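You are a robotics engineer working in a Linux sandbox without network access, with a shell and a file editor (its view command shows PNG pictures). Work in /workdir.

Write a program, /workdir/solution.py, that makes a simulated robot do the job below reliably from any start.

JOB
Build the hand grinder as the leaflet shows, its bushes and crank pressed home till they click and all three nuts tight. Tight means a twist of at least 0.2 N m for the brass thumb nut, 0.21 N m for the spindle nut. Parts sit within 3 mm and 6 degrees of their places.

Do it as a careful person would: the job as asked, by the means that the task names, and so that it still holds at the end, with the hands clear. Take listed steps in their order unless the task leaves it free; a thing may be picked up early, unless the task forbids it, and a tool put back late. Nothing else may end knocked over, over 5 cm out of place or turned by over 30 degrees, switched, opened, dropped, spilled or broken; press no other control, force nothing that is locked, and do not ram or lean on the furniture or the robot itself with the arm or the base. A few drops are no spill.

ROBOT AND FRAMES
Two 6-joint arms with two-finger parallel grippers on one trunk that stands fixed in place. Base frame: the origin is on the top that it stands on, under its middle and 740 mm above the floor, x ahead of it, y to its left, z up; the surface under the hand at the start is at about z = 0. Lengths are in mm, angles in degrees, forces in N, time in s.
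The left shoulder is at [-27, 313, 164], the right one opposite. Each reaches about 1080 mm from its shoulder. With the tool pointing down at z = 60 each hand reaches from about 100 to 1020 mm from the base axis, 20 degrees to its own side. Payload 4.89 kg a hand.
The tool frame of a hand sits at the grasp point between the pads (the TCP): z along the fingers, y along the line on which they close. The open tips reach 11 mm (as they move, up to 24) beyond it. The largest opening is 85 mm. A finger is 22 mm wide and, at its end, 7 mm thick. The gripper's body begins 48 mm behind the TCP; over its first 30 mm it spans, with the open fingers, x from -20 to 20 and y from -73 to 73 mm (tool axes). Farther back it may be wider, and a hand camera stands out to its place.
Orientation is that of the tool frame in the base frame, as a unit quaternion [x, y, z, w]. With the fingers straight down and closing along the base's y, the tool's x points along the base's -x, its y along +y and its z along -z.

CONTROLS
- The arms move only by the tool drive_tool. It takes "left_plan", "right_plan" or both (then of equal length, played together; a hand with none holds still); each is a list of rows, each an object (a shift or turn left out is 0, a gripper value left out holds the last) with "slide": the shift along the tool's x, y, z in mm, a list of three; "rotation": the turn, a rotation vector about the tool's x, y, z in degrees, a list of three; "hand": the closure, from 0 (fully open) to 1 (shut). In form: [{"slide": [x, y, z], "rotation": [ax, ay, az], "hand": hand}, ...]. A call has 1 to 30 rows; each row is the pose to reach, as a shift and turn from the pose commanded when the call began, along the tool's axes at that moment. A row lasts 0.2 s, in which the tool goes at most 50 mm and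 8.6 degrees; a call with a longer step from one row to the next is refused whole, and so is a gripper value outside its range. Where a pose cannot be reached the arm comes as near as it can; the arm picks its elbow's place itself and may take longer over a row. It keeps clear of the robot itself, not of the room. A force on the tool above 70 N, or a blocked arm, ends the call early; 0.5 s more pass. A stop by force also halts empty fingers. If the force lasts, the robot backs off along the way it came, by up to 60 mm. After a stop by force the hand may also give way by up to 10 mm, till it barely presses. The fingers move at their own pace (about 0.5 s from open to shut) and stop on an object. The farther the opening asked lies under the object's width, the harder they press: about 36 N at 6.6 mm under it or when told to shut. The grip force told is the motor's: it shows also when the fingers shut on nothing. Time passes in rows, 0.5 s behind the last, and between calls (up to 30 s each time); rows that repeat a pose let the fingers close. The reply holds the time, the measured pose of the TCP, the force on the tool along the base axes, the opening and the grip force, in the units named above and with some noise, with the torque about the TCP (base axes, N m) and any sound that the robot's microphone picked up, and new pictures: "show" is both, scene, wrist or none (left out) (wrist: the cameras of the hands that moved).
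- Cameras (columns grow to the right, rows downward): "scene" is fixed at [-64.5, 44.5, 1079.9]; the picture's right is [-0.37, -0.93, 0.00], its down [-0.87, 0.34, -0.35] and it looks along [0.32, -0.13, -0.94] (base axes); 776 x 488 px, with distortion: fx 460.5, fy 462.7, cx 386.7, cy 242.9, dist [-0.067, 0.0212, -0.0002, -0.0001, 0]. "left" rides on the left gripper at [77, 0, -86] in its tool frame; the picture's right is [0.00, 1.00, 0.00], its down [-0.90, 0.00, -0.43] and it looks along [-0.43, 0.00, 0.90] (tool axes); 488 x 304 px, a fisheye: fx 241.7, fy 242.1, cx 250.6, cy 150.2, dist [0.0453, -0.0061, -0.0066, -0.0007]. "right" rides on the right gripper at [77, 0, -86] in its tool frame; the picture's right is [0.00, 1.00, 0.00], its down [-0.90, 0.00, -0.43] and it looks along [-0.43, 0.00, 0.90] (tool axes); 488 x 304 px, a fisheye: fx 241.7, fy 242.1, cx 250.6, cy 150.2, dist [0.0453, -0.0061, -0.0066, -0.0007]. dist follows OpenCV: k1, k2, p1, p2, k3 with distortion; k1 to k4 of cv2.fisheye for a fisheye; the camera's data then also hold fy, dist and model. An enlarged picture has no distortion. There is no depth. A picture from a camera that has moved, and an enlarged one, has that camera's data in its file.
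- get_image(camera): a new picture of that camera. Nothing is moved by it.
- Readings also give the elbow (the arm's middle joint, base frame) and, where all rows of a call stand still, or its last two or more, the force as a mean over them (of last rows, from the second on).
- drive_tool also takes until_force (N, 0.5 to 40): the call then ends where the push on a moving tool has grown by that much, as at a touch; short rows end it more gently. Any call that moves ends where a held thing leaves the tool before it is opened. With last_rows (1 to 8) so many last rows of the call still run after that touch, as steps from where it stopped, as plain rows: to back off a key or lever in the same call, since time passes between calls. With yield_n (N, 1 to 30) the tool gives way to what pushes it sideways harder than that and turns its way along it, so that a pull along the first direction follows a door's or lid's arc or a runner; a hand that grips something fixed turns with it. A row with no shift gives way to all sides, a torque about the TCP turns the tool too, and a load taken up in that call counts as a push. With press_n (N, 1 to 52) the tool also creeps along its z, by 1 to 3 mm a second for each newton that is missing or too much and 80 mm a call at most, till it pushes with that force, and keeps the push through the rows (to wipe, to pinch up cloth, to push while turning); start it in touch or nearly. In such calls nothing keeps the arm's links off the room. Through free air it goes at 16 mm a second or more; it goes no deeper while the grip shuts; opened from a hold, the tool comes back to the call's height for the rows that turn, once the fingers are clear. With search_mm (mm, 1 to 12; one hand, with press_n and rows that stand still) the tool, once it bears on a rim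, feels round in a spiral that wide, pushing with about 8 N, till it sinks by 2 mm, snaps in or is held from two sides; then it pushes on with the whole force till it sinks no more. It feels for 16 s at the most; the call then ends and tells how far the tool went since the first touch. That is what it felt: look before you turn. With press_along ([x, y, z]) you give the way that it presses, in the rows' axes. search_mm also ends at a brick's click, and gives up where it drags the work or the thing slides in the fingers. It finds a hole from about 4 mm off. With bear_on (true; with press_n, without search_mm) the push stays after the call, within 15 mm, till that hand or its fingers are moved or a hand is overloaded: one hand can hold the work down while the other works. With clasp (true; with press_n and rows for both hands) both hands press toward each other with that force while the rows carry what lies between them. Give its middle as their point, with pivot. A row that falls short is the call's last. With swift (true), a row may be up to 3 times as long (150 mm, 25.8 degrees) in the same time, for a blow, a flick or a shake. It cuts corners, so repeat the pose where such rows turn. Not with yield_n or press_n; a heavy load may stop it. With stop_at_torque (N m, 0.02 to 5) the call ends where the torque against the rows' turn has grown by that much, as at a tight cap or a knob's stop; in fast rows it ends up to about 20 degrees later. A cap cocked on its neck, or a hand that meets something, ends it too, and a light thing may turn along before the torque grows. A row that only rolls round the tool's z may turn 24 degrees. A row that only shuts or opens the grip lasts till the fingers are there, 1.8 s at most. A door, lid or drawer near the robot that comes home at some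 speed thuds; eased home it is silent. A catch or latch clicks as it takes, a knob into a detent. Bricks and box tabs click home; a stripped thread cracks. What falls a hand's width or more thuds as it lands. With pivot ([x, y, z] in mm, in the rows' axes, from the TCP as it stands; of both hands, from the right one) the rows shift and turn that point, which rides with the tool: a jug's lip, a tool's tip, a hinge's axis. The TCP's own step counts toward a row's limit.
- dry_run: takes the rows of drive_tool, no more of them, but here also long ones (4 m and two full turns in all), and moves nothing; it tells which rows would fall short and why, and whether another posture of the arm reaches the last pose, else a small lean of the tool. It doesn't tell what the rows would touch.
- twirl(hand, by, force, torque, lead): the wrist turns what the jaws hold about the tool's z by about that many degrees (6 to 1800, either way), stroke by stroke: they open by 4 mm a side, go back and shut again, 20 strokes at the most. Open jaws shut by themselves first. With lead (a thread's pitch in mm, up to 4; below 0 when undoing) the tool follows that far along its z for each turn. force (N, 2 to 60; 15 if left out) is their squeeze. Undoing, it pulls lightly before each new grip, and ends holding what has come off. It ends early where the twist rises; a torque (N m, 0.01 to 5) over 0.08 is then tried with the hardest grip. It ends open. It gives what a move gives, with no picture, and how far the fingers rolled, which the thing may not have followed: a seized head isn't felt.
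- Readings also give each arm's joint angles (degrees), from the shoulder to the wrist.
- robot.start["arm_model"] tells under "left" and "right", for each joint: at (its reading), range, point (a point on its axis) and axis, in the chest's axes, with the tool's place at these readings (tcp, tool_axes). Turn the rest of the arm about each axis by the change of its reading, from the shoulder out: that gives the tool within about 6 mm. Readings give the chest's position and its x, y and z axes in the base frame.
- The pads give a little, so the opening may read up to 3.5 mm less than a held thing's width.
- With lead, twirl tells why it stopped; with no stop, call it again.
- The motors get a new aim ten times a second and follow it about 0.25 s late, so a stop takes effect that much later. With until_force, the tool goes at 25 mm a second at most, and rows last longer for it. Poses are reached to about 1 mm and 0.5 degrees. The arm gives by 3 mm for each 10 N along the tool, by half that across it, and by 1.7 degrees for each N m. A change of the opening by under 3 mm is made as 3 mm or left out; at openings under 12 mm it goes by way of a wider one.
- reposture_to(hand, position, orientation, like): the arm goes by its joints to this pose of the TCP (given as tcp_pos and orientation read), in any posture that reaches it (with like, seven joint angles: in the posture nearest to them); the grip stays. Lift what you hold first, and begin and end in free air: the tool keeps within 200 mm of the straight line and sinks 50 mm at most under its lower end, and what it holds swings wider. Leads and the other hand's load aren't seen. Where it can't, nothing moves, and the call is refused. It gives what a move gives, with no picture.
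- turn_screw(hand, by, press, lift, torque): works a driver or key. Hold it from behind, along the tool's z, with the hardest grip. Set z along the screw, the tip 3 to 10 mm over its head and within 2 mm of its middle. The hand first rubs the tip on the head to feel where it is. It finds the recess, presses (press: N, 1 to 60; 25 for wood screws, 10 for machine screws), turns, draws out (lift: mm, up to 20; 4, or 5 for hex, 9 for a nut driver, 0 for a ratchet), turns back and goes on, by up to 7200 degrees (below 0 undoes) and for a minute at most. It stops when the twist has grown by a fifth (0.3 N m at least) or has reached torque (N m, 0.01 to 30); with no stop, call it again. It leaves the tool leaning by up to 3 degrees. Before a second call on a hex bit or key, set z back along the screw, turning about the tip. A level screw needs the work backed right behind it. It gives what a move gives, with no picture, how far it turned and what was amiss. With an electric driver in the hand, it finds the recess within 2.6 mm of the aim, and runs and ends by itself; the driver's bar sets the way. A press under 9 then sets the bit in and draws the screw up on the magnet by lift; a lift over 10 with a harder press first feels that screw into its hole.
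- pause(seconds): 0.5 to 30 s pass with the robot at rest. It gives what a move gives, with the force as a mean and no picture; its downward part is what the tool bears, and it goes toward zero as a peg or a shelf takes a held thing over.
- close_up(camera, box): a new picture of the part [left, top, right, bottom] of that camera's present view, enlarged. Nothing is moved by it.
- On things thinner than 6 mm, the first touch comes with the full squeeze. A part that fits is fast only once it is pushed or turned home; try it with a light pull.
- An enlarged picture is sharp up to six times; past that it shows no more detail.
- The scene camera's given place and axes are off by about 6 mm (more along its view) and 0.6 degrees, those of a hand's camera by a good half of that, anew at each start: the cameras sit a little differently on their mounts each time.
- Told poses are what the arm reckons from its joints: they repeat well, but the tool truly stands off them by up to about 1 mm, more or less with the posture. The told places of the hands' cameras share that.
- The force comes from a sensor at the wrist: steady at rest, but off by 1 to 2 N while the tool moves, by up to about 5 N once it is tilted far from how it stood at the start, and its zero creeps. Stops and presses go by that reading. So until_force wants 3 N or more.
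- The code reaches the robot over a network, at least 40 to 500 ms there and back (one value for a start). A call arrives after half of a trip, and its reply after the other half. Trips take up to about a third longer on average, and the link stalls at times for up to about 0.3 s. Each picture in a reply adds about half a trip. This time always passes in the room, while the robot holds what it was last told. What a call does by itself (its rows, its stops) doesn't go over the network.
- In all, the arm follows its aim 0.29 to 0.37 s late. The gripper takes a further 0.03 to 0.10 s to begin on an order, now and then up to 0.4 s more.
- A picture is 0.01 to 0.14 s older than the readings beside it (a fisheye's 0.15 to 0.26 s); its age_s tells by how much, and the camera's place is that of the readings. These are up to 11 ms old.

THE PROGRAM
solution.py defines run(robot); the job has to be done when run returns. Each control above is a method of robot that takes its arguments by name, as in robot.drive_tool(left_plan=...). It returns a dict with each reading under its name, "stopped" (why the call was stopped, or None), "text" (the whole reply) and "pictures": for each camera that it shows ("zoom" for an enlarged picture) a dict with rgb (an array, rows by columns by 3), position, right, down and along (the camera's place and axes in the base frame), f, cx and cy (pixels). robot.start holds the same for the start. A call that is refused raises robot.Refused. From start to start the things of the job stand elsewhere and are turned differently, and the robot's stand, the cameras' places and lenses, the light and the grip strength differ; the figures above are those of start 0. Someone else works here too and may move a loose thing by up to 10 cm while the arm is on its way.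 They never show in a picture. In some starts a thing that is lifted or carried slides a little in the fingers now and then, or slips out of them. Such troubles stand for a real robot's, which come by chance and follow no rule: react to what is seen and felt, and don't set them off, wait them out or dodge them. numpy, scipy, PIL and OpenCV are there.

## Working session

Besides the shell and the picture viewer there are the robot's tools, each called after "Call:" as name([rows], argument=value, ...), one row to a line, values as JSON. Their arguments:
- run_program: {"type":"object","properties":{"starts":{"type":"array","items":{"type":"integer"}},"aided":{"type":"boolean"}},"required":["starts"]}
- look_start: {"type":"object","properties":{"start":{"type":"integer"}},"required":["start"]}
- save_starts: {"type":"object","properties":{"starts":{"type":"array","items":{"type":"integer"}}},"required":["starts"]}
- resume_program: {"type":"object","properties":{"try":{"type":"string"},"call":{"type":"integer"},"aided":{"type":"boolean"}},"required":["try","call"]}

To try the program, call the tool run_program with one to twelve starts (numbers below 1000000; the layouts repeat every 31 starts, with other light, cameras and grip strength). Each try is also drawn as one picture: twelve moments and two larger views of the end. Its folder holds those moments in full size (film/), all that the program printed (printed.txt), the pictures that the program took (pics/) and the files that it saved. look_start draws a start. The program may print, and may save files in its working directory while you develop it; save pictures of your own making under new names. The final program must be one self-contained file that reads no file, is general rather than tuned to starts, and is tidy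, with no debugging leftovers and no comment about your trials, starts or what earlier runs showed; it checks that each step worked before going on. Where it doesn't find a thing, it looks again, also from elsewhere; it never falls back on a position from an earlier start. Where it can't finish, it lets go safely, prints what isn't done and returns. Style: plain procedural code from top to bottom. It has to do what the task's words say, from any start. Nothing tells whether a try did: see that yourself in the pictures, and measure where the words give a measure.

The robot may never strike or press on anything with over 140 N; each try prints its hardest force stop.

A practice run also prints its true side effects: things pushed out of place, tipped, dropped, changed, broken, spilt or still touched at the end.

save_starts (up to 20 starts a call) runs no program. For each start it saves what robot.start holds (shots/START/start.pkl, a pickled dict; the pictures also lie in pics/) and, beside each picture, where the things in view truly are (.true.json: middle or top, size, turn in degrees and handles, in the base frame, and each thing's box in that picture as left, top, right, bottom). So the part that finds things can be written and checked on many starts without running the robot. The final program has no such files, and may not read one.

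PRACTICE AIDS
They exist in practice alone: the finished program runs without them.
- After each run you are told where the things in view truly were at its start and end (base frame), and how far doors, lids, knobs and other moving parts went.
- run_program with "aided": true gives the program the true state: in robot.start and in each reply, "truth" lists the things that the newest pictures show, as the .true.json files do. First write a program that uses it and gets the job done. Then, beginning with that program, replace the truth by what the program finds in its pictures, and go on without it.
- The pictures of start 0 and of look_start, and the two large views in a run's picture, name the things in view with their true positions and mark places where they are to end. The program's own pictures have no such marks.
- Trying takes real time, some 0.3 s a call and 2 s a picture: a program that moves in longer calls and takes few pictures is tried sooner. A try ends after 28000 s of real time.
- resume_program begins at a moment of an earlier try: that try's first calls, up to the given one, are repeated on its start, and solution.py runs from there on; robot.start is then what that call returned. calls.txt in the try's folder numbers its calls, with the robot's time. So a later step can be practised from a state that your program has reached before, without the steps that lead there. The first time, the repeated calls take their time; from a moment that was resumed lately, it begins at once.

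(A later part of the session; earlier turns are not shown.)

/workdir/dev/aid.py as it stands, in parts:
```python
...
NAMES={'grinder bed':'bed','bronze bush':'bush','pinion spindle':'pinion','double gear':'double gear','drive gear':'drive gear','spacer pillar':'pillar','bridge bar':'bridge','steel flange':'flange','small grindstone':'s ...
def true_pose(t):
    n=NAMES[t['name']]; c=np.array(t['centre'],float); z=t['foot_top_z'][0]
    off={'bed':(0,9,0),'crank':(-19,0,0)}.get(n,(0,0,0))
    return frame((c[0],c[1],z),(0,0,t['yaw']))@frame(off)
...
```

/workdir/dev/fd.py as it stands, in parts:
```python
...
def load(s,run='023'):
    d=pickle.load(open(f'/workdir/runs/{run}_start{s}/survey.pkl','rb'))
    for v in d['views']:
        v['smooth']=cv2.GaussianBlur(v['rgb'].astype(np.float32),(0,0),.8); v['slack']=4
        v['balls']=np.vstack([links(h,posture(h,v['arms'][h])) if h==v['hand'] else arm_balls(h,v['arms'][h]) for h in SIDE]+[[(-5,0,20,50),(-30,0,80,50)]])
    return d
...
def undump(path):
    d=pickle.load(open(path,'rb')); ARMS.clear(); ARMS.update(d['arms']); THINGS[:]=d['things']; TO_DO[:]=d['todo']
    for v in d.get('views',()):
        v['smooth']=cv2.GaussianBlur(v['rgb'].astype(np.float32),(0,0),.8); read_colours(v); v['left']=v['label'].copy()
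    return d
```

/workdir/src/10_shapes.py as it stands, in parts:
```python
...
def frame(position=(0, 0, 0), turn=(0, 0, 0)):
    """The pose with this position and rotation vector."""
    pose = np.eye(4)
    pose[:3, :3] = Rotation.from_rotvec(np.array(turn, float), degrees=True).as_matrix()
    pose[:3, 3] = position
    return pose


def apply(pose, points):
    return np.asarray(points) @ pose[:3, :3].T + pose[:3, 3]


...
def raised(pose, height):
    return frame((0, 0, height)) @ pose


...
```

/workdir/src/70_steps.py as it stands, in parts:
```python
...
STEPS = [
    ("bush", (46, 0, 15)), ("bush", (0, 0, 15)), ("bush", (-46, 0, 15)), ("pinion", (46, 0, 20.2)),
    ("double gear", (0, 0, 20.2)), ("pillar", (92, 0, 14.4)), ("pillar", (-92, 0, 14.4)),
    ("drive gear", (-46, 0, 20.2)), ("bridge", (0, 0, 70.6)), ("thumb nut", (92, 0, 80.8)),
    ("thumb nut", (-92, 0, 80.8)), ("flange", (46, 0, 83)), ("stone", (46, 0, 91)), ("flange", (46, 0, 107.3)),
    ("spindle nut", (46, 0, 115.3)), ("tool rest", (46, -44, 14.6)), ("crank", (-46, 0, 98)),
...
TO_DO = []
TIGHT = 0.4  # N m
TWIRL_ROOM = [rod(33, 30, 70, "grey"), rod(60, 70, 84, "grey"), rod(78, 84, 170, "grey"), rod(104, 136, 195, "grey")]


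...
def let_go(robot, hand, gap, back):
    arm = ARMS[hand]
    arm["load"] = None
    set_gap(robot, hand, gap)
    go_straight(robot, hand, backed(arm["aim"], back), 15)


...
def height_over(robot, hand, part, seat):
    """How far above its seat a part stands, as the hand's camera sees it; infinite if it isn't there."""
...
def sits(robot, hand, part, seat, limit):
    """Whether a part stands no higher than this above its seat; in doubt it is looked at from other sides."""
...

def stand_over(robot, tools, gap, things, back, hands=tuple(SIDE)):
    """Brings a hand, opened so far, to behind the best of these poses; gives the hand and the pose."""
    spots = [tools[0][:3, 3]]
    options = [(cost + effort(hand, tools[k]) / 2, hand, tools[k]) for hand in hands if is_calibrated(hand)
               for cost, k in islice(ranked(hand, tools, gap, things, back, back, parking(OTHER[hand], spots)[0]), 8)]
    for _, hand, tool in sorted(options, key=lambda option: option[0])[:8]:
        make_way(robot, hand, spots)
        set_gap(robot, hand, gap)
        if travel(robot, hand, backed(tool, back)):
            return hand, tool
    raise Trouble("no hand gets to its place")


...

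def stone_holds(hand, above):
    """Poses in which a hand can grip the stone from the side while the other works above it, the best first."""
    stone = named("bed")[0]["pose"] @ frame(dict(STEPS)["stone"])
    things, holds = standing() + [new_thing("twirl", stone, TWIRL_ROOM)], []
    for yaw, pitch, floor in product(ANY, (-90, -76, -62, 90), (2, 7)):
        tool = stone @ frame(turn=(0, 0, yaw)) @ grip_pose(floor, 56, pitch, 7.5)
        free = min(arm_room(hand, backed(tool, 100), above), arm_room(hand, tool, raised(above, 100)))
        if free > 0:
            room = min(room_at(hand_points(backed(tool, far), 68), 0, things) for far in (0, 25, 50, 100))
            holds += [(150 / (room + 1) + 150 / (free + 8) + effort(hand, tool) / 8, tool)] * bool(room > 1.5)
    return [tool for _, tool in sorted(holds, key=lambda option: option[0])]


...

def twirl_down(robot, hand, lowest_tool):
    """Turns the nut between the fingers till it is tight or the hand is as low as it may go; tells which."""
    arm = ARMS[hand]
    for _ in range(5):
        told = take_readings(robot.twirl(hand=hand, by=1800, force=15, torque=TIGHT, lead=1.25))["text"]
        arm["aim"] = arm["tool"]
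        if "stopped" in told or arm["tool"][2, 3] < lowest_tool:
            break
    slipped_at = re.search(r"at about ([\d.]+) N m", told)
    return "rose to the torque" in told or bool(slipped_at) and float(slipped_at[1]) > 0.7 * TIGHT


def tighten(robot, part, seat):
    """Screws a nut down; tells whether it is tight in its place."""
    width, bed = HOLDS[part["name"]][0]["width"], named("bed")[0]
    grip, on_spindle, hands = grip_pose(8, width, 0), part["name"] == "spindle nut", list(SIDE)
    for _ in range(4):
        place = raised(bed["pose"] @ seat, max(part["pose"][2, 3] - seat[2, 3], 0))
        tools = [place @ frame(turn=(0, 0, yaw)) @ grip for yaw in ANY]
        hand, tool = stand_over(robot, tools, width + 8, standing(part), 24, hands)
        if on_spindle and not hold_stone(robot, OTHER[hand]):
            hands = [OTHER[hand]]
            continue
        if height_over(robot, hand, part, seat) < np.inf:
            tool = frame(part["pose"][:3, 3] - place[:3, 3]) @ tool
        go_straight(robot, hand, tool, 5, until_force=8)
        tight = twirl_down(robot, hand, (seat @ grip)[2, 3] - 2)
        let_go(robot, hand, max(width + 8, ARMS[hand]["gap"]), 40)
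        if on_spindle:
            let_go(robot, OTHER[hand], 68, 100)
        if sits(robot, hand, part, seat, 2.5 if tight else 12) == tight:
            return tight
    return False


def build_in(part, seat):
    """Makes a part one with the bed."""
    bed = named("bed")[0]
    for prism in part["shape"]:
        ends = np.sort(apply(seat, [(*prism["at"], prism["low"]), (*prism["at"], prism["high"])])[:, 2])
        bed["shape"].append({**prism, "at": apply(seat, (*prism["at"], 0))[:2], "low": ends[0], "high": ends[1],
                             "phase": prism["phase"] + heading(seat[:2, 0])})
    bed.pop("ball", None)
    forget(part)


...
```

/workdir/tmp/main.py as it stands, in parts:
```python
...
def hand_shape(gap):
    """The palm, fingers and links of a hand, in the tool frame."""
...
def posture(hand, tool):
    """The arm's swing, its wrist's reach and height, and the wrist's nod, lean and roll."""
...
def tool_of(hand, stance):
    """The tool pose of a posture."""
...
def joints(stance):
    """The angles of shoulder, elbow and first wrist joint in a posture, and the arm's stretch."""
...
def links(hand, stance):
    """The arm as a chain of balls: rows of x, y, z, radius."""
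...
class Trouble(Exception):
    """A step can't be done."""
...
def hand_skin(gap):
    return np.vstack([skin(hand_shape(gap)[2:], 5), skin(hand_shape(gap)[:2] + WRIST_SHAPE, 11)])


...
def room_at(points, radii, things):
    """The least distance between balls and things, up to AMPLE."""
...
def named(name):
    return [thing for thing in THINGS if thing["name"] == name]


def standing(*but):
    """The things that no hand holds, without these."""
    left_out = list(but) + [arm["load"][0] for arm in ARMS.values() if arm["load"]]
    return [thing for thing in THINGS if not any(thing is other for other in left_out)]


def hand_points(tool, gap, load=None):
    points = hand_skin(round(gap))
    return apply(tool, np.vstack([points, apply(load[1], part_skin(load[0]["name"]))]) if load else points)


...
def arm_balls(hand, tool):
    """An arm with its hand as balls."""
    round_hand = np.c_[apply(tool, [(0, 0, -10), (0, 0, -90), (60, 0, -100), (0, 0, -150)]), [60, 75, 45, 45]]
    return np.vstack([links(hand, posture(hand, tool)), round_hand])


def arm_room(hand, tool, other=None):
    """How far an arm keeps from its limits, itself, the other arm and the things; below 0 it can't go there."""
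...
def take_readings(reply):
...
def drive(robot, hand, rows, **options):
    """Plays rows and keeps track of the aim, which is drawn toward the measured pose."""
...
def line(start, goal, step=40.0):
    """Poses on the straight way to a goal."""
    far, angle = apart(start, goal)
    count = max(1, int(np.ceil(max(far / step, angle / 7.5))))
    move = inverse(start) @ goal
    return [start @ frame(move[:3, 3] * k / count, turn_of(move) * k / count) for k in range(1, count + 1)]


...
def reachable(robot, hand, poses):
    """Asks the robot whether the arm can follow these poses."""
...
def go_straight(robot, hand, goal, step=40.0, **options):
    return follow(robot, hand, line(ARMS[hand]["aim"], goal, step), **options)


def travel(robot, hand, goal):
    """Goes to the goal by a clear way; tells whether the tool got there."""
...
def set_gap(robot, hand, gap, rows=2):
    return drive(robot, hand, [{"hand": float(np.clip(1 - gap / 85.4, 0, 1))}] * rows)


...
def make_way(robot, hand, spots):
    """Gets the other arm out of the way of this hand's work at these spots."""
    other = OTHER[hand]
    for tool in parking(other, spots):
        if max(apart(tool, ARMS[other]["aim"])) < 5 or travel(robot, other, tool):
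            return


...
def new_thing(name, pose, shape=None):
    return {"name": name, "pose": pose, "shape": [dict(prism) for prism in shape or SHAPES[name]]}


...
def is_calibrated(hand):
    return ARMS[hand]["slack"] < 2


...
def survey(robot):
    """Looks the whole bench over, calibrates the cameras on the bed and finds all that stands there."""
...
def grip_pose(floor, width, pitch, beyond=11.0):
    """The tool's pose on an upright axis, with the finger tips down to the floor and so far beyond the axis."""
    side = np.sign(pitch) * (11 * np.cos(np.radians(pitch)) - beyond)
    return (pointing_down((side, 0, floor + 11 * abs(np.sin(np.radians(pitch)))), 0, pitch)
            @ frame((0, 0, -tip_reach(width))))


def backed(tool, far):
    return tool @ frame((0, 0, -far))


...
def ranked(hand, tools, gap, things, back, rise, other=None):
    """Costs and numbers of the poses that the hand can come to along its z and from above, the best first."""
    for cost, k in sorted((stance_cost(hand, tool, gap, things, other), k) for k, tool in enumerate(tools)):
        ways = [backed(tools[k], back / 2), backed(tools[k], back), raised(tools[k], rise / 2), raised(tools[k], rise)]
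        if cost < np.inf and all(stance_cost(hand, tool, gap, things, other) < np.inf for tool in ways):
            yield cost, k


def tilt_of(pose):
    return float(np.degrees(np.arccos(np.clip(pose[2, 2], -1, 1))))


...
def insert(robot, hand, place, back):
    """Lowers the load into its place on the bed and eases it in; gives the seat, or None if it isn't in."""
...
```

```bash
cd /workdir; cat > tmp/t3.py <<'EOF'
import sys; sys.path.insert(0,'dev')
from fd import *
import json,glob
from collections import Counter
d=undump('runs/034_start12/c629.pkl')
bed=named('bed')[0]; bed['shape']=bed['shape'][:-6]
keep=[t for t in THINGS if t['name'] in('wall','leaflet','rack')]; by0=bed['pose'][1,3]
print([(k['name'],np.round(k['pose'][:3,3]-bed['pose'][:3,3])) for k in keep])
def truth(s):
    T=[t for t in pickle.load(open(f'runs/023_start{s}/survey.pkl','rb'))['truth']] if glob.glob(f'runs/023_start{s}/survey.pkl') else []
    for f in glob.glob(f'shots/{s}/pics/*.true.json'):
        j=json.load(open(f)); T+=j if isinstance(j,list) else j.get('things',[])
    return T
def why(hand,tool,other):
    stance = posture(hand, tool)
    lift, bend, tip, stretch = joints(stance)
    c={'swing':3*(160 - abs(stance[0])), 'lift':3*min(90 + lift, 105 - lift), 'bend':3*(157.5 - bend), 'tip':3*min(tip + 60, 265 - tip),'lean':3*(65 - abs(stance[4])), 'roll':3*(168 - abs(stance[5])),'reach':stance[1] - 110,'stretch':2*(808-stretch)}
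    if min(c.values())>0:
        balls, points = links(hand, stance), apply(tool, hand_skin(60)[::12])
        mine = np.vstack([balls, np.c_[points, np.zeros(len(points))]])
        others = arm_balls(OTHER[hand], other)
        c.update(self=(cdist(points, balls[:23, :3]) - balls[:23, 3]).min() - 12,
               other=(cdist(mine[:, :3], others[:, :3]) - others[:, 3] - mine[:, 3:]).min() - 20,
               mast=room_at(mine[4:, :3], mine[4:, 3], [MAST, *named("wall")]), floor=(balls[10:, 2] - balls[10:, 3]).min() - 15,
               things=room_at(balls[4:, :3], balls[4:, 3], standing()) - 3)
    k=min(c,key=c.get); return k if c[k]<0 else 'ok'
if __name__=='__main__':
  for s in range(20):
    T=truth(s); t=[t for t in T if t['name']=='grinder bed'][0]; print(s,t['centre'],t['yaw'],[(u['name'],u['centre'],u['yaw']) for u in {u['name']:u for u in T if u['name'] not in NAMES}.values()][:4])
  for s in (2,13,19,12):
    t=[t for t in truth(s) if t['name']=='grinder bed'][0]
    bed['pose']=true_pose(t); dy=bed['pose'][1,3]-by0
    THINGS[:]=[bed]+[{**k,'pose':frame((0,dy,0))@k['pose'],'shape':RACK if k['name']=='rack' else k['shape']} for k in keep]
    for k in THINGS[1:]: k.pop('ball',None)
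    stone=bed['pose']@frame((46,0,91)); things=standing()+[new_thing('twirl',stone,TWIRL_ROOM)]
    for h in SIDE:
        o=OTHER[h]
        for hh in SIDE: ARMS[hh]['aim']=tool_of(hh,np.array([SIDE[hh]*80,420,610,0,0,0]))
        tools=[bed['pose']@frame((46,0,122),(0,0,y))@grip_pose(8,30.6,0) for y in ANY]
        k=next(ranked(o,tools,39,standing(),24,24),None)
        print('start',s,'holder',h,np.round(stone[:2,3]),k)
        if k is None: continue
        for pitch in (-90,-76,-62,62,76,90):
            row=[]
            for yaw in ANY:
                tool=stone@frame(turn=(0,0,yaw))@grip_pose(4,56,pitch,7.5)
                r=room_at(hand_points(tool,68),0,things)
                row.append(('*' if r<1.5 else ' ')+why(h,tool,raised(tools[k[1]],100))[:4].ljust(4))
            print(f'{pitch:4d}',''.join(row))
EOF
python tmp/t3.py | cut -c1-260
```

```text
[('wall', array([460., -30.,   0.])), ('leaflet', array([308.,  81., 132.])), ('leaflet', array([404.,  83., 132.])), ('rack', array([116., 290.,   0.])), ('rack', array([ 140., -270.,    0.]))]
0 [183.0, -56.0, 49.0] -39.0 []
1 [168.0, -128.0, 49.0] 19.0 []
2 [312.0, -564.0, 49.0] -87.0 []
3 [287.0, -31.0, 49.0] 70.0 []
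4 [205.0, -48.0, 49.0] 78.0 []
5 [174.0, 181.0, 49.0] -27.0 []
6 [317.0, 73.0, 49.0] -83.0 []
7 [246.0, 105.0, 49.0] -89.0 []
8 [257.0, -15.0, 49.0] -13.0 []
9 [282.0, -39.0, 49.0] -96.0 []
10 [251.0, -68.0, 49.0] -88.0 []
11 [187.0, 93.0, 49.0] -86.0 []
12 [290.0, 29.0, 49.0] 91.0 []
13 [193.0, -187.0, 49.0] -100.0 []
14 [311.0, 24.0, 49.0] -90.0 [('leaflet', [633.0, 44.0, 133.0], -89.0)]
15 [292.0, 139.0, 49.0] -87.0 []
16 [299.0, 35.0, 49.0] -102.0 []
17 [304.0, -36.0, 49.0] -89.0 []
18 [271.0, -25.0, 49.0] -74.0 []
19 [190.0, 18.0, 49.0] -173.0 []
start 2 holder left [ 323. -609.] (np.float64(12.787254718673815), 2)
 -90 *stre*stre*stre*stre stre*stre*stre*stre*stre*stre*stre stre*stre stre*stre*stre*stre*stre*stre*stre stre*stre*stre*stre
 -76 *othe*othe*othe*stre stre*stre*stre*stre stre stre stre stre stre stre stre stre stre*stre*stre*stre stre*stre*stre*stre
 -62 *othe*othe*othe*stre*stre*stre*stre*stre*stre*stre*stre*stre*stre*stre*stre*stre*stre*stre*stre*stre*stre*stre*stre*ok  
  62 *stre*stre*stre*stre*stre*stre*stre*stre*stre*stre*stre*othe*roll*roll*roll*stre*stre*stre*stre*stre*stre*stre*stre*stre
  76 *stre*stre*stre*stre*stre*stre*stre*stre*stre*stre*stre*stre*roll*roll*roll*stre*stre*stre*stre*stre*stre*stre*stre*stre
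  90 *stre stre*stre*stre*stre*stre*stre*stre stre*stre*stre*stre*roll*roll*stre*stre stre*stre*stre*stre*stre*stre*stre stre
start 2 holder right [ 323. -609.] None
start 13 holder left [ 194. -234.] (np.float64(12.746429560131554), 8)
 -90 *floo*floo*floo*mast mast*mast*lean*lean*roll*roll*stre stre*stre stre*stre*stre*stre*stre*roll*roll roll*lean*lean*lean
 -76 *ok  *ok  *ok  *mast mast*mast*lean*lean lean othe othe stre stre stre stre stre stre*roll*ok  *ok   ok  *lean*lean*lean
 -62 *ok  *ok  *ok  *mast*mast*othe*othe*othe*othe*othe*othe*stre*stre*stre*stre*stre*stre*ok  *ok  *ok  *ok  *ok  *ok  *ok  
  62 *stre*stre*stre*stre*stre*othe*othe*othe*othe*othe*othe*othe*othe*othe*roll*roll*othe*othe*othe*othe*othe*othe*othe*stre
  76 *stre*stre*stre*stre*stre*stre*ok  *ok  *ok  *lean*lean*lean*ok  *roll*roll*roll*roll*othe*lean*lean*lean*othe*othe*stre
  90 *stre stre*stre*stre*stre*stre*ok  *ok   lean*lean*lean*roll*roll*roll*roll*roll roll*roll*lean*lean*lean*mast*stre stre
start 13 holder right [ 194. -234.] None
start 19 holder left [145.   3.] (np.float64(12.871165590526024), 16)
 -90 *roll*roll*roll*roll lean*tip *tip *tip *tip *tip *tip  lean*lean roll*roll*roll*roll*roll*roll*roll roll*roll*roll*roll
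 -76 *roll*ok  *ok  *lean lean*bend*tip *tip  tip  mast mast lean lean othe othe othe roll*roll*roll*roll roll*roll*roll*roll
 -62 *ok  *ok  *ok  *ok  *bend*bend*bend*bend*bend*ok  *mast*mast*mast*mast*othe*othe*othe*othe*roll*roll*roll*roll*roll*ok  
  62 *mast*mast*othe*othe*othe*othe*othe*othe*othe*othe*othe*othe*othe*othe*othe*othe*bend*bend*bend*bend*roll*othe*othe*mast
  76 *lean*othe*othe*othe*othe*othe*othe*othe*othe*othe*ok  *ok  *ok  *ok  *ok  *lean*lean*bend*tip *tip *tip *mast*mast*lean
  90 *lean lean*othe*othe*othe*othe*othe*othe othe*othe*othe*othe*thin*ok  *ok  *lean lean*tip *tip *tip *tip *tip *roll lean
start 19 holder right [145.   3.] (np.float64(12.88520275577364), 8)
 -90 *roll*roll*roll*roll roll*roll*roll*roll*roll*roll*roll lean*lean tip *tip *tip *tip *tip *tip *lean roll*roll*roll*roll
 -76 *roll*roll*roll*roll roll*roll*roll*roll othe othe othe lean lean lean mast tip  tip *tip *bend*lean lean*ok  *ok  *ok  
 -62 *ok  *ok  *roll*roll*roll*roll*roll*othe*othe*othe*mast*mast*mast*mast*ok  *ok  *bend*bend*bend*bend*ok  *ok  *ok  *ok  
  62 *mast*othe*othe*roll*bend*bend*bend*bend*othe*othe*othe*othe*othe*othe*othe*othe*othe*othe*othe*othe*othe*othe*mast*mast
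  76 *lean*lean*mast*tip *tip *tip *bend*lean*lean*ok  *ok  *ok  *ok  *ok  *othe*othe*othe*othe*othe*othe*othe*othe*othe*lean
  90 *lean roll*tip *tip *tip *tip *tip *lean lean*ok  *ok  *ok  *thin*othe*othe*othe othe*othe*othe*othe*othe*othe*lean lean
start 12 holder left [280.  75.] (np.float64(12.851399947234675), 21)
 -90 *roll*roll*roll*roll roll*roll*roll*roll*roll*roll*roll roll*lean tip *tip *tip *tip *tip *tip *lean roll*roll*roll*roll
 -76 *roll*roll*roll*roll roll*roll*roll*roll ok   ok   ok   lean lean tip  tip  tip  tip *othe*lean*lean lean*othe*othe*othe
 -62 *othe*roll*roll*roll*roll*roll*ok  *ok  *ok  *ok  *ok  *ok  *bend*bend*bend*bend*bend*ok  *ok  *ok  *othe*othe*othe*othe
  62 *bend*bend*bend*bend*bend*othe*othe*othe*othe*othe*othe*othe*othe*othe*othe*othe*othe*othe*othe*othe*othe*othe*othe*othe
  76 *lean*tip *tip *tip *tip *othe*lean*lean*lean*othe*othe*othe*othe*othe*othe*othe*othe*othe*thin*ok  *ok  *ok  *ok  *lean
  90 *lean tip *tip *tip *tip *tip *roll*lean lean*othe*othe*othe*othe*othe*othe*othe othe*othe*othe*thin*ok  *ok  *ok   lean
start 12 holder right [280.  75.] (np.float64(12.850231921399246), 15)
 -90 *tip *lean*lean*roll roll*roll*roll*roll*roll*roll*roll roll*roll roll*roll*roll*roll*lean*lean*mast tip *tip *tip *tip 
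 -76 *ok  *lean*lean*ok   ok  *ok  *roll*roll roll roll roll roll roll roll othe othe lean*lean*lean*mast mast*ok  *tip *ok  
 -62 *ok  *ok  *ok  *ok  *ok  *ok  *ok  *ok  *roll*roll*roll*roll*othe*othe*othe*othe*othe*ok  *ok  *ok  *ok  *ok  *ok  *ok  
  62 *othe*othe*othe*othe*othe*othe*othe*othe*othe*roll*roll*othe*othe*othe*othe*othe*othe*othe*othe*othe*othe*othe*othe*othe
  76 *othe*othe*othe*othe*lean*lean*lean*mast*roll*roll*roll*ok  *ok  *lean*lean*ok  *ok  *ok  *thin*thin*thin*ok  *othe*othe
  90 *othe othe*othe*othe*lean*lean*lean*roll roll*tip *tip *tip *tip *lean*lean*lean ok  *thin*thin*thin*thin*othe*othe othe
```

```bash
cd /workdir; python - <<'EOF'
import pickle
st=pickle.load(open('shots/12/start.pkl','rb'))
for h in ('left','right'):
    m=st['arm_model'][h]
    print(h,{k:v for k,v in m.items() if k!='joints'} if isinstance(m,dict) else '')
    for j in (m['joints'] if isinstance(m,dict) and 'joints' in m else []): print(j)
EOF
grep -n -A12 "tighten(spindle" runs/034_start12/log.txt | cut -c1-420 | head -40; cat runs/037_start12/printed.txt | cut -c1-500; ls runs/000* runs/001* | head -30; ls tmp | head -50
```

```text
left {'at': [22.31, 13.57, 0.0, 75.01, 88.57, 90.01, 22.32], 'range': [[-170.0, 170.0], [-95.0, 112.0], [0.0, 0.0], [2.0, 164.0], [-66.0, 273.0], [-170.0, 170.0], [-175.0, 175.0]], 'point': [[60.0, 420.0, 0.0], [7.6, 292.3, 0.0], [7.6, 292.3, 0.0], [149.6, 375.7, 413.2], [512.1, 226.9, 422.9], [463.9, 109.4, 422.9], [556.4, 71.5, 322.9]], 'axis': [[0.0, 0.0, -1.0], [0.3796, 0.9251, 0.0], [0.0, 0.0, 0.0], [0.3796, 0.9251, 0.0], [-0.3796, -0.9251, 0.0], [0.9251, -0.3796, -0.0002], [0.0002, -0.0002, 1.0]], 'slides': [False, False, False, False, False, False, False], 'tcp': [556.4, 71.5, 180.8], 'tool_axes': [[-1.0, -0.0001, 0.0002], [-0.0001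, 1.0, 0.0002], [-0.0002, 0.0002, -1.0]]}
right {'at': [-15.52, 13.26, 0.0, 80.57, 93.92, 90.03, -15.63], 'range': [[-170.0, 170.0], [-95.0, 112.0], [0.0, 0.0], [2.0, 164.0], [-66.0, 273.0], [-170.0, 170.0], [-175.0, 175.0]], 'point': [[60.0, -420.0, 0.0], [96.9, -287.0, 0.0], [96.9, -287.0, 0.0], [155.8, -439.3, 413.7], [532.6, -544.0, 387.6], [566.6, -421.7, 387.6], [663.1, -448.5, 287.7]], 'axis': [[0.0, 0.0, 1.0], [0.2676, 0.9635, 0.0], [0.0, 0.0, 0.0], [0.2676, 0.9635, 0.0], [-0.2676, -0.9635, 0.0], [-0.9635, 0.2676, -0.0017], [0.0015, -0.001, -1.0]], 'slides': [False, False, False, False, False, False, False], 'tcp': [663.3, -448.7, 145.7], 'tool_axes': [[-1.0, -0.0018, -0.0015], [-0.0018, 1.0, -0.001], [0.0015, -0.001, -1.0]]}
418:[657 1338s]  tighten(spindle nut(279.3,75.7,122.5 t0.0 y46)s0.90 (46.0,0.0,115.3 t0.0 y-45)) 
419-[661 1343s]    measure(1views bed(280.0,29.6,0.0 t0.0 y91)s0.80 0 [6]) -> 0.81 (280.3,30.4,-0.0 t0.0 y91)  
420-[661 1343s]    measure(1views spindle nut(279.5,76.4,113.0 t0.0 y46)s0.90 0 [6]) -> 0.61 (279.5,76.3,111.3 t0.1 y46)  
421-[661 1343s]    measure(1views spindle nut(279.5,76.4,122.6 t0.0 y46)s0.90 0 [6]) -> 0.89 (279.5,76.3,122.6 t0.1 y46)  
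422-[661 1343s]    measure(1views spindle nut(279.5,76.4,126.3 t0.0 y46)s0.90 0 [6]) -> 0.89 (279.5,76.2,122.9 t0.1 y46)  
423-[662 1343s]   height_over(right spindle nut(279.3,75.7,122.5 t0.0 y46)s0.90 (46.0,0.0,115.3 t0.0 y-45)) -> 7.58   
424-[665 1411s]   truth [('grinder bed', [289.0, 30.0, 49.0], 91.0), ('pinion spindle', [279.0, 76.0, 76.0], 159.0), ('small grindstone', [279.0, 75.0, 99.0], 84.0)] 
425-[665 1411s]   twirl right {'hand': 'right', 'by': 1800, 'force': 15, 'torque': 0.3, 'lead': 1.25} p=[279.1, 76.2, 149.8] F=[-0.9, -0.2, -0.3] T=[-0.01, -0.14, -0.02] gap=45.1 ['fingers rolled: 1050.0', 'strokes: 7'] 
426-[667 1475s]   truth [('grinder bed', [289.0, 30.0, 49.0], 91.0), ('pinion spindle', [279.0, 76.0, 76.0], 111.0), ('small grindstone', [279.0, 76.0, 99.0], 35.0)] 
427-[667 1475s]   twirl right {'hand': 'right', 'by': 1800, 'force': 15, 'torque': 0.3, 'lead': 1.25} p=[279.4, 76.9, 146.8] F=[-0.4, -0.4, -0.1] T=[0.02, -0.08, -0.02] gap=45.1 ['fingers rolled: 900.0', 'strokes: 6'] 
428-[669 1537s]   truth [('grinder bed', [289.0, 30.0, 49.0], 91.0), ('pinion spindle', [279.0, 76.0, 76.0], -147.0), ('small grindstone', [279.0, 76.0, 99.0], 137.0)] 
429-[669 1537s]   twirl right {'hand': 'right', 'by': 1800, 'force': 15, 'torque': 0.3, 'lead': 1.25} p=[277.9, 76.9, 146.0] F=[-0.6, -0.4, -0.5] T=[0.03, -0.08, -0.01] gap=45.1 ['fingers rolled: 900.0', 'strokes: 6'] 
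430-[671 1600s]   truth [('grinder bed', [289.0, 30.0, 49.0], 91.0), ('pinion spindle', [279.0, 76.0, 76.0], 39.0), ('small grindstone', [279.0, 76.0, 99.0], -38.0)] 
[('pinion spindle', [279.0, 76.0, 76.0], 173.0, 0), ('small grindstone', [279.0, 76.0, 99.0], 117.0, 0), ('spindle nut', [279.0, 75.0, 122.0], 67.0, 0)]
0.3 ['fingers rolled: 0.0', 'strokes: 2', 'stopped: the twist at the wrist rose to the torque asked for'] right (292.2,68.5,112.8 t104.1 y-29) gap 54.8 F[-0.7  0.3 -1.5] T[0.03 0.12 0.09]
[('grinder bed', [289.0, 30.0, 49.0], 91.0, 0), ('pinion spindle', [279.0, 75.0, 76.0], 173.0, 0), ('small grindstone', [279.0, 76.0, 99.0], 117.0, 0), ('spindle nut', [279.0, 75.0, 122.0], 62.0, 0)]
0.4 ['fingers rolled: 0.0', 'strokes: 2', 'stopped: the twist at the wrist rose to the torque asked for'] right (292.1,68.5,112.8 t104.1 y-29) gap 54.8 F[-0.9  0.1 -1.7] T[0.05 0.13 0.05]
[('grinder bed', [289.0, 30.0, 49.0], 91.0, 0), ('pinion spindle', [279.0, 75.0, 76.0], 173.0, 0), ('small grindstone', [279.0, 76.0, 99.0], 117.0, 0), ('spindle nut', [279.0, 75.0, 122.0], 55.0, 0)]
0.5 ['fingers rolled: 7.0', 'strokes: 2', 'stopped: the twist at the wrist rose to the torque asked for'] right (292.3,68.7,112.8 t104.1 y-29) gap 54.8 F[-1.8  0.2 -1.1] T[0.   0.1  0.07]
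[('grinder bed', [289.0, 30.0, 49.0], 91.0, 0), ('pinion spindle', [279.0, 76.0, 76.0], 173.0, 0), ('small grindstone', [279.0, 76.0, 99.0], 117.0, 0), ('spindle nut', [279.0, 76.0, 122.0], 42.0, 0)]
0.65 ['fingers rolled: 276.0', 'strokes: 5', 'stopped: the twist at the wrist rose to the torque asked for'] right (292.4,68.8,112.7 t104.1 y-29) gap 54.8 F[-0.9  0.7 -1.3] T[-0.01  0.09  0.12]
[('grinder bed', [289.0, 30.0, 49.0], 91.0, 0), ('pinion spindle', [279.0, 76.0, 76.0], 172.0, 0), ('small grindstone', [279.0, 76.0, 99.0], 116.0, 0), ('spindle nut', [279.0, 76.0, 122.0], 48.0, 0)]
0.8 ['fingers rolled: 607.0', 'strokes: 10', 'stopped: it turns too hard, or the strokes slip, at about 0.72 N m'] right (292.4,68.8,112.6 t104.2 y-29) gap 54.8 F[-0.8  0.8 -1.8] T[0.05 0.1  0.11]
[('grinder bed', [289.0, 30.0, 49.0], 91.0, 0), ('pinion spindle', [279.0, 76.0, 76.0], 171.0, 0), ('small grindstone', [279.0, 76.0, 99.0], 116.0, 0), ('spindle nut', [279.0, 76.0, 122.0], 31.0, 0)]
todo 1 robot 1707s real 810s cpu 21s pics 0
F0.pkl
F1.pkl
F2.pkl
F3.pkl
F4.pkl
F5.pkl
F6.pkl
F7.pkl
F8.pkl
F9.pkl
a.png
cal7.pkl
cal7b.pkl
lay.py
m1.py
m2.py
main.py
o1.txt
o2.txt
probe.py
probe2.py
q.py
rests.py
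src_v1
t1.py
t2.py
t3.pyls: cannot access 'runs/000*': No such file or directory
ls: cannot access 'runs/001*': No such file or directory
```

```bash
cd /workdir; python - <<'EOF'
import re
p='src/70_steps.py'; s=open(p).read()
a=s.index('def stone_holds('); b=s.index('def build_in(')
new='''def twirl_down(robot, hand, lowest_tool):
    """Turns the nut between the fingers till it is tight or sinks no more; tells whether it is tight."""
    arm = ARMS[hand]
    for _ in range(5):
        before = arm["tool"][2, 3]
        turn = float(np.clip((before - lowest_tool) * 360 / LEAD, 180, 1800))
        told = take_readings(robot.twirl(hand=hand, by=turn, force=15, torque=TIGHT, lead=LEAD))["text"]
        arm["aim"] = arm["tool"]
        if "stopped" in told or before - arm["tool"][2, 3] < 0.3 or arm["tool"][2, 3] < lowest_tool:
            break
    slipped_at = re.search(r"at about ([\\d.]+) N m", told)
    return "rose to the torque" in told or bool(slipped_at) and float(slipped_at[1]) > 0.7 * TIGHT


def between_arms(hand, tool, other):
    """The least distance between the links of an arm and the links and the hand of the other."""
    mine, others = links(hand, posture(hand, tool)), links(OTHER[hand], posture(OTHER[hand], other))
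    others = np.vstack([others, np.c_[hand_points(other, 60)[::12], np.zeros(len(hand_skin(60)[::12]))]])
    return (cdist(mine[:, :3], others[:, :3]) - mine[:, 3:] - others[:, 3]).min()


def stone_holds(nut, gap):
    """Ways for a hand to turn the nut while the other grips the stone from the side: hand and both poses."""
    stone, things, options = named("bed")[0]["pose"] @ frame(dict(STEPS)["stone"]), standing(), []
    strokes = [frame(turn=(0, 0, turn)) for turn in np.linspace(0, STROKE, 4)]
    for hand in filter(is_calibrated, SIDE):
        holder, away = OTHER[hand], {side: tool_of(side, np.array([SIDE[side] * 115, 420, 610, 0, 0, 0])) for side in SIDE}
        tools = [nut @ frame(turn=(0, 0, yaw)) for yaw in ANY]
        tools = [tool for tool in tools if all(arm_room(hand, pose, away[holder]) > 0
                                               for pose in (tool, tool @ strokes[-1], backed(tool, 130)))]
        holds = []
        for yaw, pitch, floor in product(ANY, (-90, -76, -62, -50, 62, 76, 90), (2, 6)) if tools else ():
            hold_ = stone @ frame(turn=(0, 0, yaw)) @ grip_pose(floor, 56, pitch, 7.5)
            free = min(arm_room(holder, backed(hold_, far), away[hand]) for far in (0, 70))
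            room = min(room_at(hand_points(backed(hold_, far), 68), 0, things) for far in (0, 20, 40, 70)) if free > 0 else 0
            holds += [(150 / (room + 1) + 150 / (free + 8), hold_)] if room > 1.5 else []
        for cost, hold_ in sorted(holds, key=lambda option: option[0])[:30]:
            pairs = []
            for tool in tools:
                free = min(between_arms(hand, tool, hold_), between_arms(holder, hold_, tool)) - 10
                if free > 0 and min(arm_room(holder, backed(hold_, 70), backed(tool, 130)),
                                    arm_room(hand, backed(tool, 130), backed(hold_, 70))) > 0:
                    swept = [new_thing("hand", tool @ stroke, hand_shape(gap) + WRIST_SHAPE) for stroke in strokes]
                    room = room_at(hand_points(hold_, 62), 0, swept)
                    pairs += [(cost + 150 / room + 150 / (free + 8), hand, tool, hold_)] if room > 3 else []
            options += sorted(pairs, key=lambda option: option[0])[:1]
    return [option[1:] for option in sorted(options, key=lambda option: option[0])]


def hold_stone(robot, hand, tool, hold_):
    """Brings a hand to above the nut and lets the other grip the stone; tells whether it holds it."""
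    holder = OTHER[hand]
    make_way(robot, hand, [tool[:3, 3]])
    set_gap(robot, holder, 68)
    if not (travel(robot, hand, backed(tool, 130)) and travel(robot, holder, backed(hold_, 70))
            and reachable(robot, holder, line(ARMS[holder]["aim"], hold_, 10))):
        return False
    go_straight(robot, holder, backed(hold_, 50))
    if not go_straight(robot, holder, hold_, 5, until_force=8):
        set_gap(robot, holder, 0, 4)
        if abs(ARMS[holder]["gap"] - 55) < 4 and reachable(robot, hand, line(ARMS[hand]["aim"], tool, 10)):
            return True
    let_go(robot, holder, 68, 70)
    return False


def wrench(robot, hand, tool, gap, lowest_tool):
    """Turns the nut in short strokes till it is tight; tells whether it is."""
    rows = [{"rotation": [0, 0, float(turn)]} for turn in np.arange(2.5, STROKE + 1, 2.5)]
    for stroke in range(8 + int(max(tool[2, 3] - lowest_tool, 0) * 360 / STROKE / LEAD)):
        if go_straight(robot, hand, backed(tool, -min(stroke * STROKE * LEAD / 360, tool[2, 3] - lowest_tool)), 5, until_force=8):
            return False
        set_gap(robot, hand, 0, 4)
        drive(robot, hand, rows + rows[-1:], stop_at_torque=TIGHT)
        twist = abs(ARMS[hand]["torque"][2])
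        set_gap(robot, hand, gap, 3)
        if twist > 0.8 * TIGHT:
            return True
    return False


def tighten_held(robot, part, seat, grip, gap):
    """Tightens the nut on the spindle, which turns along unless its stone is held; tells whether it is tight."""
    place = named("bed")[0]["pose"] @ seat
    for hand, tool, hold_ in stone_holds(raised(place, max(part["pose"][2, 3] - place[2, 3], 0)) @ grip, gap)[:8]:
        set_gap(robot, hand, gap)
        if hold_stone(robot, hand, tool, hold_):
            go_straight(robot, hand, backed(tool, 24), 15)
            tight = wrench(robot, hand, tool, gap, (place @ grip)[2, 3])
            go_straight(robot, hand, backed(tool, 130), 15)
            let_go(robot, OTHER[hand], 68, 70)
            make_way(robot, hand, [place[:3, 3]])
            if tight:
                return hand
    raise Trouble("the spindle nut can't be tightened")


def tighten(robot, part, seat):
    """Screws a nut down; tells whether it is tight in its place."""
    width, bed = HOLDS[part["name"]][0]["width"], named("bed")[0]
    grip, on_spindle = grip_pose(8, width, 0), part["name"] == "spindle nut"
    for _ in range(4):
        place = raised(bed["pose"] @ seat, max(part["pose"][2, 3] - seat[2, 3], 0))
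        tools = [place @ frame(turn=(0, 0, yaw)) @ grip for yaw in ANY]
        hand, tool = stand_over(robot, tools, width + 8, standing(part), 24)
        if height_over(robot, hand, part, seat) < np.inf:
            tool = frame(part["pose"][:3, 3] - place[:3, 3]) @ tool
        go_straight(robot, hand, tool, 5, until_force=8)
        tight = twirl_down(robot, hand, (seat @ grip)[2, 3] - (0.5 if on_spindle else 2))
        let_go(robot, hand, max(width + 8, ARMS[hand]["gap"]), 40)
        if on_spindle and sits(robot, hand, part, seat, 12):
            hand, tight = tighten_held(robot, part, seat, grip, width + 8), True
        if sits(robot, hand, part, seat, 2.5 if tight else 12) == tight:
            return tight
    return False


'''
s=s[:a]+new+s[b:]
s=re.sub(r'TIGHT = 0.4  # N m\nTWIRL_ROOM.*\n','TIGHT = 0.4  # N m\nLEAD, STROKE = 1.25, 30.0\n',s)
s=s.replace('def stand_over(robot, tools, gap, things, back, hands=tuple(SIDE)):','def stand_over(robot, tools, gap, things, back):').replace('for hand in hands if is_calibrated(hand)','for hand in SIDE if is_calibrated(hand)')
open(p,'w').write(s)
EOF
cat > tmp/t2.py <<'EOF'
import sys; sys.path.insert(0,'dev'); sys.path.insert(0,'tmp')
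from t3 import *
for s in map(int,sys.argv[1:]):
    t=[t for t in truth(s) if t['name']=='grinder bed'][0]
    out=[]
    for extra in (0,90,180):
        bed['pose']=true_pose(t)@frame(turn=(0,0,extra)); dy=bed['pose'][1,3]-by0
        THINGS[:]=[bed]+[{**k,'pose':frame((0,dy,0))@k['pose'],'shape':RACK if k['name']=='rack' else k['shape']} for k in keep]
        for k in THINGS[1:]: k.pop('ball',None)
        t0=time.time()
        o=stone_holds(bed['pose']@frame((46,0,115.3))@grip_pose(8,30.6,0),38.6)
        out.append(f"{len(o)}:"+(f"{o[0][0][0]} p{(180-tilt_of(o[0][2]))*np.sign(o[0][2][2,0]):.0f}" if o else '')+f" {time.time()-t0:.0f}s")
    print(s,t['centre'][:2],out,flush=True)
EOF
(python tmp/t2.py 2 13 19 1 0 3 4 5 6 7 > tmp/o1.txt 2>&1 & python tmp/t2.py 8 9 10 11 12 14 15 16 17 18 > tmp/o2.txt 2>&1; wait); cat tmp/o1.txt tmp/o2.txt
```

```text
[('wall', array([460., -30.,   0.])), ('leaflet', array([308.,  81., 132.])), ('leaflet', array([404.,  83., 132.])), ('rack', array([116., 290.,   0.])), ('rack', array([ 140., -270.,    0.]))]
2 [312.0, -564.0] ['0: 0s', '4:r p-62 4s', '7:r p-76 5s']
13 [193.0, -187.0] ['13:r p-62 16s', '16:r p-62 16s', '17:l p76 17s']
19 [190.0, 18.0] ['16:r p-62 21s', '14:r p-62 16s', '16:r p-62 20s']
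1 [168.0, -128.0] ['12:r p-62 17s', '15:l p90 17s', '13:r p-62 18s']
0 [183.0, -56.0] ['12:l p-62 19s', '17:r p76 22s', '17:r p90 23s']
3 [287.0, -31.0] ['14:l p-62 16s', '16:r p76 21s', '11:r p-62 15s']
4 [205.0, -48.0] ['14:r p-62 16s', '17:r p-62 22s', '15:r p76 16s']
5 [174.0, 181.0] ['14:l p-62 16s', '13:l p-62 14s', '13:l p-62 15s']
6 [317.0, 73.0] ['11:l p-62 15s', '16:l p-62 18s', '19:l p-62 19s']
7 [246.0, 105.0] ['9:r p-62 16s', '19:r p-62 18s', '17:l p-62 20s']
[('wall', array([460., -30.,   0.])), ('leaflet', array([308.,  81., 132.])), ('leaflet', array([404.,  83., 132.])), ('rack', array([116., 290.,   0.])), ('rack', array([ 140., -270.,    0.]))]
8 [257.0, -15.0] ['14:l p-62 17s', '12:r p-62 16s', '13:r p-62 20s']
9 [282.0, -39.0] ['18:l p-62 17s', '16:l p-62 18s', '13:r p-62 15s']
10 [251.0, -68.0] ['18:l p-62 18s', '16:l p-62 16s', '9:l p-62 15s']
11 [187.0, 93.0] ['11:l p-62 15s', '15:l p-62 18s', '16:l p-62 18s']
12 [290.0, 29.0] ['13:r p-62 17s', '13:l p-62 20s', '14:l p-62 16s']
14 [311.0, 24.0] ['9:l p-62 15s', '14:l p-62 18s', '16:r p-62 16s']
15 [292.0, 139.0] ['13:l p-62 16s', '20:l p-62 19s', '15:l p-62 18s']
16 [299.0, 35.0] ['11:l p-62 14s', '14:l p-62 18s', '18:r p-62 19s']
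17 [304.0, -36.0] ['17:l p-62 18s', '14:l p-62 19s', '7:r p-62 15s']
18 [271.0, -25.0] ['12:l p-62 17s', '13:l p-62 17s', '11:l p-62 16s']
```

```bash
cd /workdir; cat > tmp/t4.py <<'EOF'
import sys; sys.path.insert(0,'dev'); sys.path.insert(0,'tmp')
from t3 import *
t=[t for t in truth(2) if t['name']=='grinder bed'][0]
bed['pose']=true_pose(t); dy=bed['pose'][1,3]-by0
THINGS[:]=[bed]
stone=bed['pose']@frame((46,0,91)); things=standing()
for pitch in (-83,-76,-69,-62,-55,-48,48,55,62,69,76,83):
  for beyond,floor in ((7.5,6),(4,9)):
    row=[]
    for yaw in (range(-40,41,8) if pitch<0 else range(140,221,8)):
        tool=stone@frame(turn=(0,0,yaw))@grip_pose(floor,56,pitch,beyond)
        r=min(room_at(hand_points(backed(tool,f),64),0,things) for f in(0,20,40,70))
        st=posture('left',tool)
        row.append(f"{r:4.0f}/{joints(st)[3]:3.0f}/{st[5]:4.0f}")
    print(f'{pitch:4d}',''.join(row))
EOF
python tmp/t4.py; python - <<'EOF'
import sys; sys.path.insert(0,'/workdir/dev'); sys.path.insert(0,'/workdir/tmp')
import os; os.chdir('/workdir')
from t3 import *
for s in (2,13):
    print(s,sorted({(t['name'],tuple(t['centre'][:2])) for t in truth(s)},key=lambda x:x[1][1]))
EOF
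```

```text
[('wall', array([460., -30.,   0.])), ('leaflet', array([308.,  81., 132.])), ('leaflet', array([404.,  83., 132.])), ('rack', array([116., 290.,   0.])), ('rack', array([ 140., -270.,    0.]))]
 -83   -3/887/ -21  -5/867/ -14  -3/846/ -10  -5/827/  -7  -5/811/  -5  -6/800/  -3  -5/795/  -2  -4/796/  -0  -3/803/   1  -5/816/   2  -3/833/   4
 -83   -3/884/ -21  -5/865/ -14  -4/843/ -10  -4/823/  -7  -5/807/  -5  -5/796/  -3  -5/791/  -2  -4/792/  -0  -4/799/   1  -5/812/   2  -3/830/   4
 -76   -4/858/ -36  -3/844/ -25  -2/826/ -18  -3/810/ -13  -5/797/  -9  -5/787/  -6  -5/783/  -3  -3/784/  -1  -2/791/   2  -3/803/   4  -4/819/   7
 -76   -3/856/ -37  -1/841/ -26  -0/823/ -18  -2/807/ -13  -5/793/  -9  -8/784/  -6  -5/779/  -3  -2/780/  -1  -0/787/   2  -1/799/   4  -3/816/   7
 -69    1/845/ -47   4/830/ -34   4/814/ -26   2/800/ -19  -5/788/ -14  -5/780/  -9  -5/776/  -5   2/778/  -1   4/784/   3   4/795/   6   1/811/  11
 -69    3/843/ -47   4/827/ -35   4/811/ -26   4/797/ -19  -5/785/ -14  -3/776/  -9  -5/773/  -5   4/774/  -1   4/781/   3   4/792/   6   3/807/  11
 -62    4/843/ -53   4/825/ -41   4/810/ -32   4/796/ -24  -4/786/ -17  -4/779/ -12  -4/776/  -6   4/777/  -2   4/783/   3   4/793/   8   4/807/  13
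 -62    5/841/ -53   5/823/ -41   5/807/ -32   5/793/ -24  -5/782/ -17  -4/775/ -12  -5/772/  -6   5/773/  -2   5/780/   3   5/790/   8   5/804/  14
 -55    4/846/ -57   4/828/ -46   4/812/ -36   4/800/ -28  -5/790/ -20  -2/783/ -14  -4/781/  -8   4/782/  -2   4/788/   4   4/797/  10   4/810/  16
 -55    5/845/ -57   5/826/ -46   5/810/ -36   5/797/ -28  -3/787/ -20  -5/780/ -14  -3/777/  -8   5/779/  -2   5/784/   4   5/794/  10   5/807/  16
 -48    4/855/ -60   4/836/ -49   4/821/ -39   4/809/ -31   4/800/ -23   4/794/ -16   4/791/  -9   4/793/  -2   4/797/   4   4/806/  11   4/817/  18
 -48    5/853/ -60   5/834/ -49   5/819/ -40   5/806/ -31   5/797/ -23   5/791/ -16   5/788/  -9   5/789/  -2   5/794/   4   5/803/  11   5/814/  18
  48    4/855/ 120   4/836/ 131   4/821/ 141   4/809/ 149   4/800/ 157   4/794/ 164   4/791/ 171   4/793/ 178   4/797/-176   4/806/-169   4/817/-162
  48    5/853/ 120   5/834/ 131   5/819/ 140   5/806/ 149   5/797/ 157   5/791/ 164   5/788/ 171   5/789/ 178   5/794/-176   5/803/-169   5/814/-162
  55    4/846/ 123   4/828/ 134   4/812/ 144   4/800/ 152   4/790/ 160   4/783/ 166   4/781/ 172   4/782/ 178   4/788/-176   4/797/-170   4/810/-164
  55    5/845/ 123   5/826/ 134   5/810/ 144   5/797/ 152   5/787/ 160   5/780/ 166   5/777/ 172   5/779/ 178   5/784/-176   5/794/-170   5/807/-164
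  62    4/843/ 127   4/825/ 139   4/810/ 148   4/796/ 156   4/786/ 163   4/779/ 168   4/776/ 174   4/777/ 178   4/783/-177   4/793/-172   4/807/-167
  62    5/841/ 127   5/823/ 139   5/807/ 148   5/793/ 156   5/782/ 163   5/775/ 168   5/772/ 174   5/773/ 178   5/780/-177   5/790/-172   5/804/-166
  69    1/845/ 133   4/830/ 146   4/814/ 154   4/800/ 161   4/788/ 166   3/780/ 171   4/776/ 175   4/778/ 179   4/784/-177   4/795/-174   1/811/-169
  69    3/843/ 133   4/827/ 145   4/811/ 154   4/797/ 161   4/785/ 166   4/776/ 171   4/773/ 175   4/774/ 179   4/781/-177   4/792/-174   3/807/-169
  76   -4/858/ 144  -3/844/ 155  -2/826/ 162  -0/810/ 167  -3/797/ 171  -4/787/ 174  -3/783/ 177  -0/784/ 179  -2/791/-178  -3/803/-176  -4/819/-173
  76   -3/856/ 143  -1/841/ 154  -0/823/ 162   1/807/ 167  -4/793/ 171  -4/784/ 174  -4/779/ 177   1/780/ 179  -0/787/-178  -1/799/-176  -3/816/-173
  83   -3/887/ 159  -5/867/ 166  -3/846/ 170  -4/827/ 173  -5/811/ 175  -4/800/ 177  -5/795/ 178  -4/796/ 180  -3/803/-179  -5/816/-178  -3/833/-176
  83   -3/884/ 159  -5/865/ 166  -4/843/ 170  -4/823/ 173  -5/807/ 175  -5/796/ 177  -5/791/ 178  -4/792/ 180  -4/799/-179  -5/812/-178  -3/830/-176
[('wall', array([460., -30.,   0.])), ('leaflet', array([308.,  81., 132.])), ('leaflet', array([404.,  83., 132.])), ('rack', array([116., 290.,   0.])), ('rack', array([ 140., -270.,    0.]))]
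2 [('tool rest', (327.0, -1045.0)), ('spindle nut', (233.0, -945.0)), ('small grindstone', (314.0, -890.0)), ('brass thumb nut', (310.0, -808.0)), ('spacer pillar', (436.0, -802.0)), ('spacer pillar', (435.0, -747.0)), ('steel flange', (342.0, -723.0)), ('brass thumb nut', (246.0, -719.0)), ('steel flange', (130.0, -661.0)), ('bridge bar', (442.0, -596.0)), ('pinion spindle', (214.0, -588.0)), ('grinder bed', (312.0, -564.0)), ('bronze bush', (135.0, -542.0)), ('drive gear', (393.0, -376.0)), ('double gear', (188.0, -303.0)), ('bronze bush', (453.0, -282.0)), ('bronze bush', (134.0, -142.0))]
13 [('tool rest', (473.0, -508.0)), ('steel flange', (301.0, -497.0)), ('steel flange', (628.0, -415.0)), ('small grindstone', (337.0, -394.0)), ('brass thumb nut', (352.0, -282.0)), ('spacer pillar', (454.0, -280.0)), ('spacer pillar', (462.0, -226.0)), ('grinder bed', (193.0, -187.0)), ('brass thumb nut', (440.0, -162.0)), ('bronze bush', (295.0, -60.0)), ('bridge bar', (395.0, 14.0)), ('drive gear', (200.0, 99.0)), ('pinion spindle', (158.0, 177.0)), ('bronze bush', (435.0, 255.0)), ('bronze bush', (233.0, 274.0)), ('double gear', (340.0, 412.0))]
```

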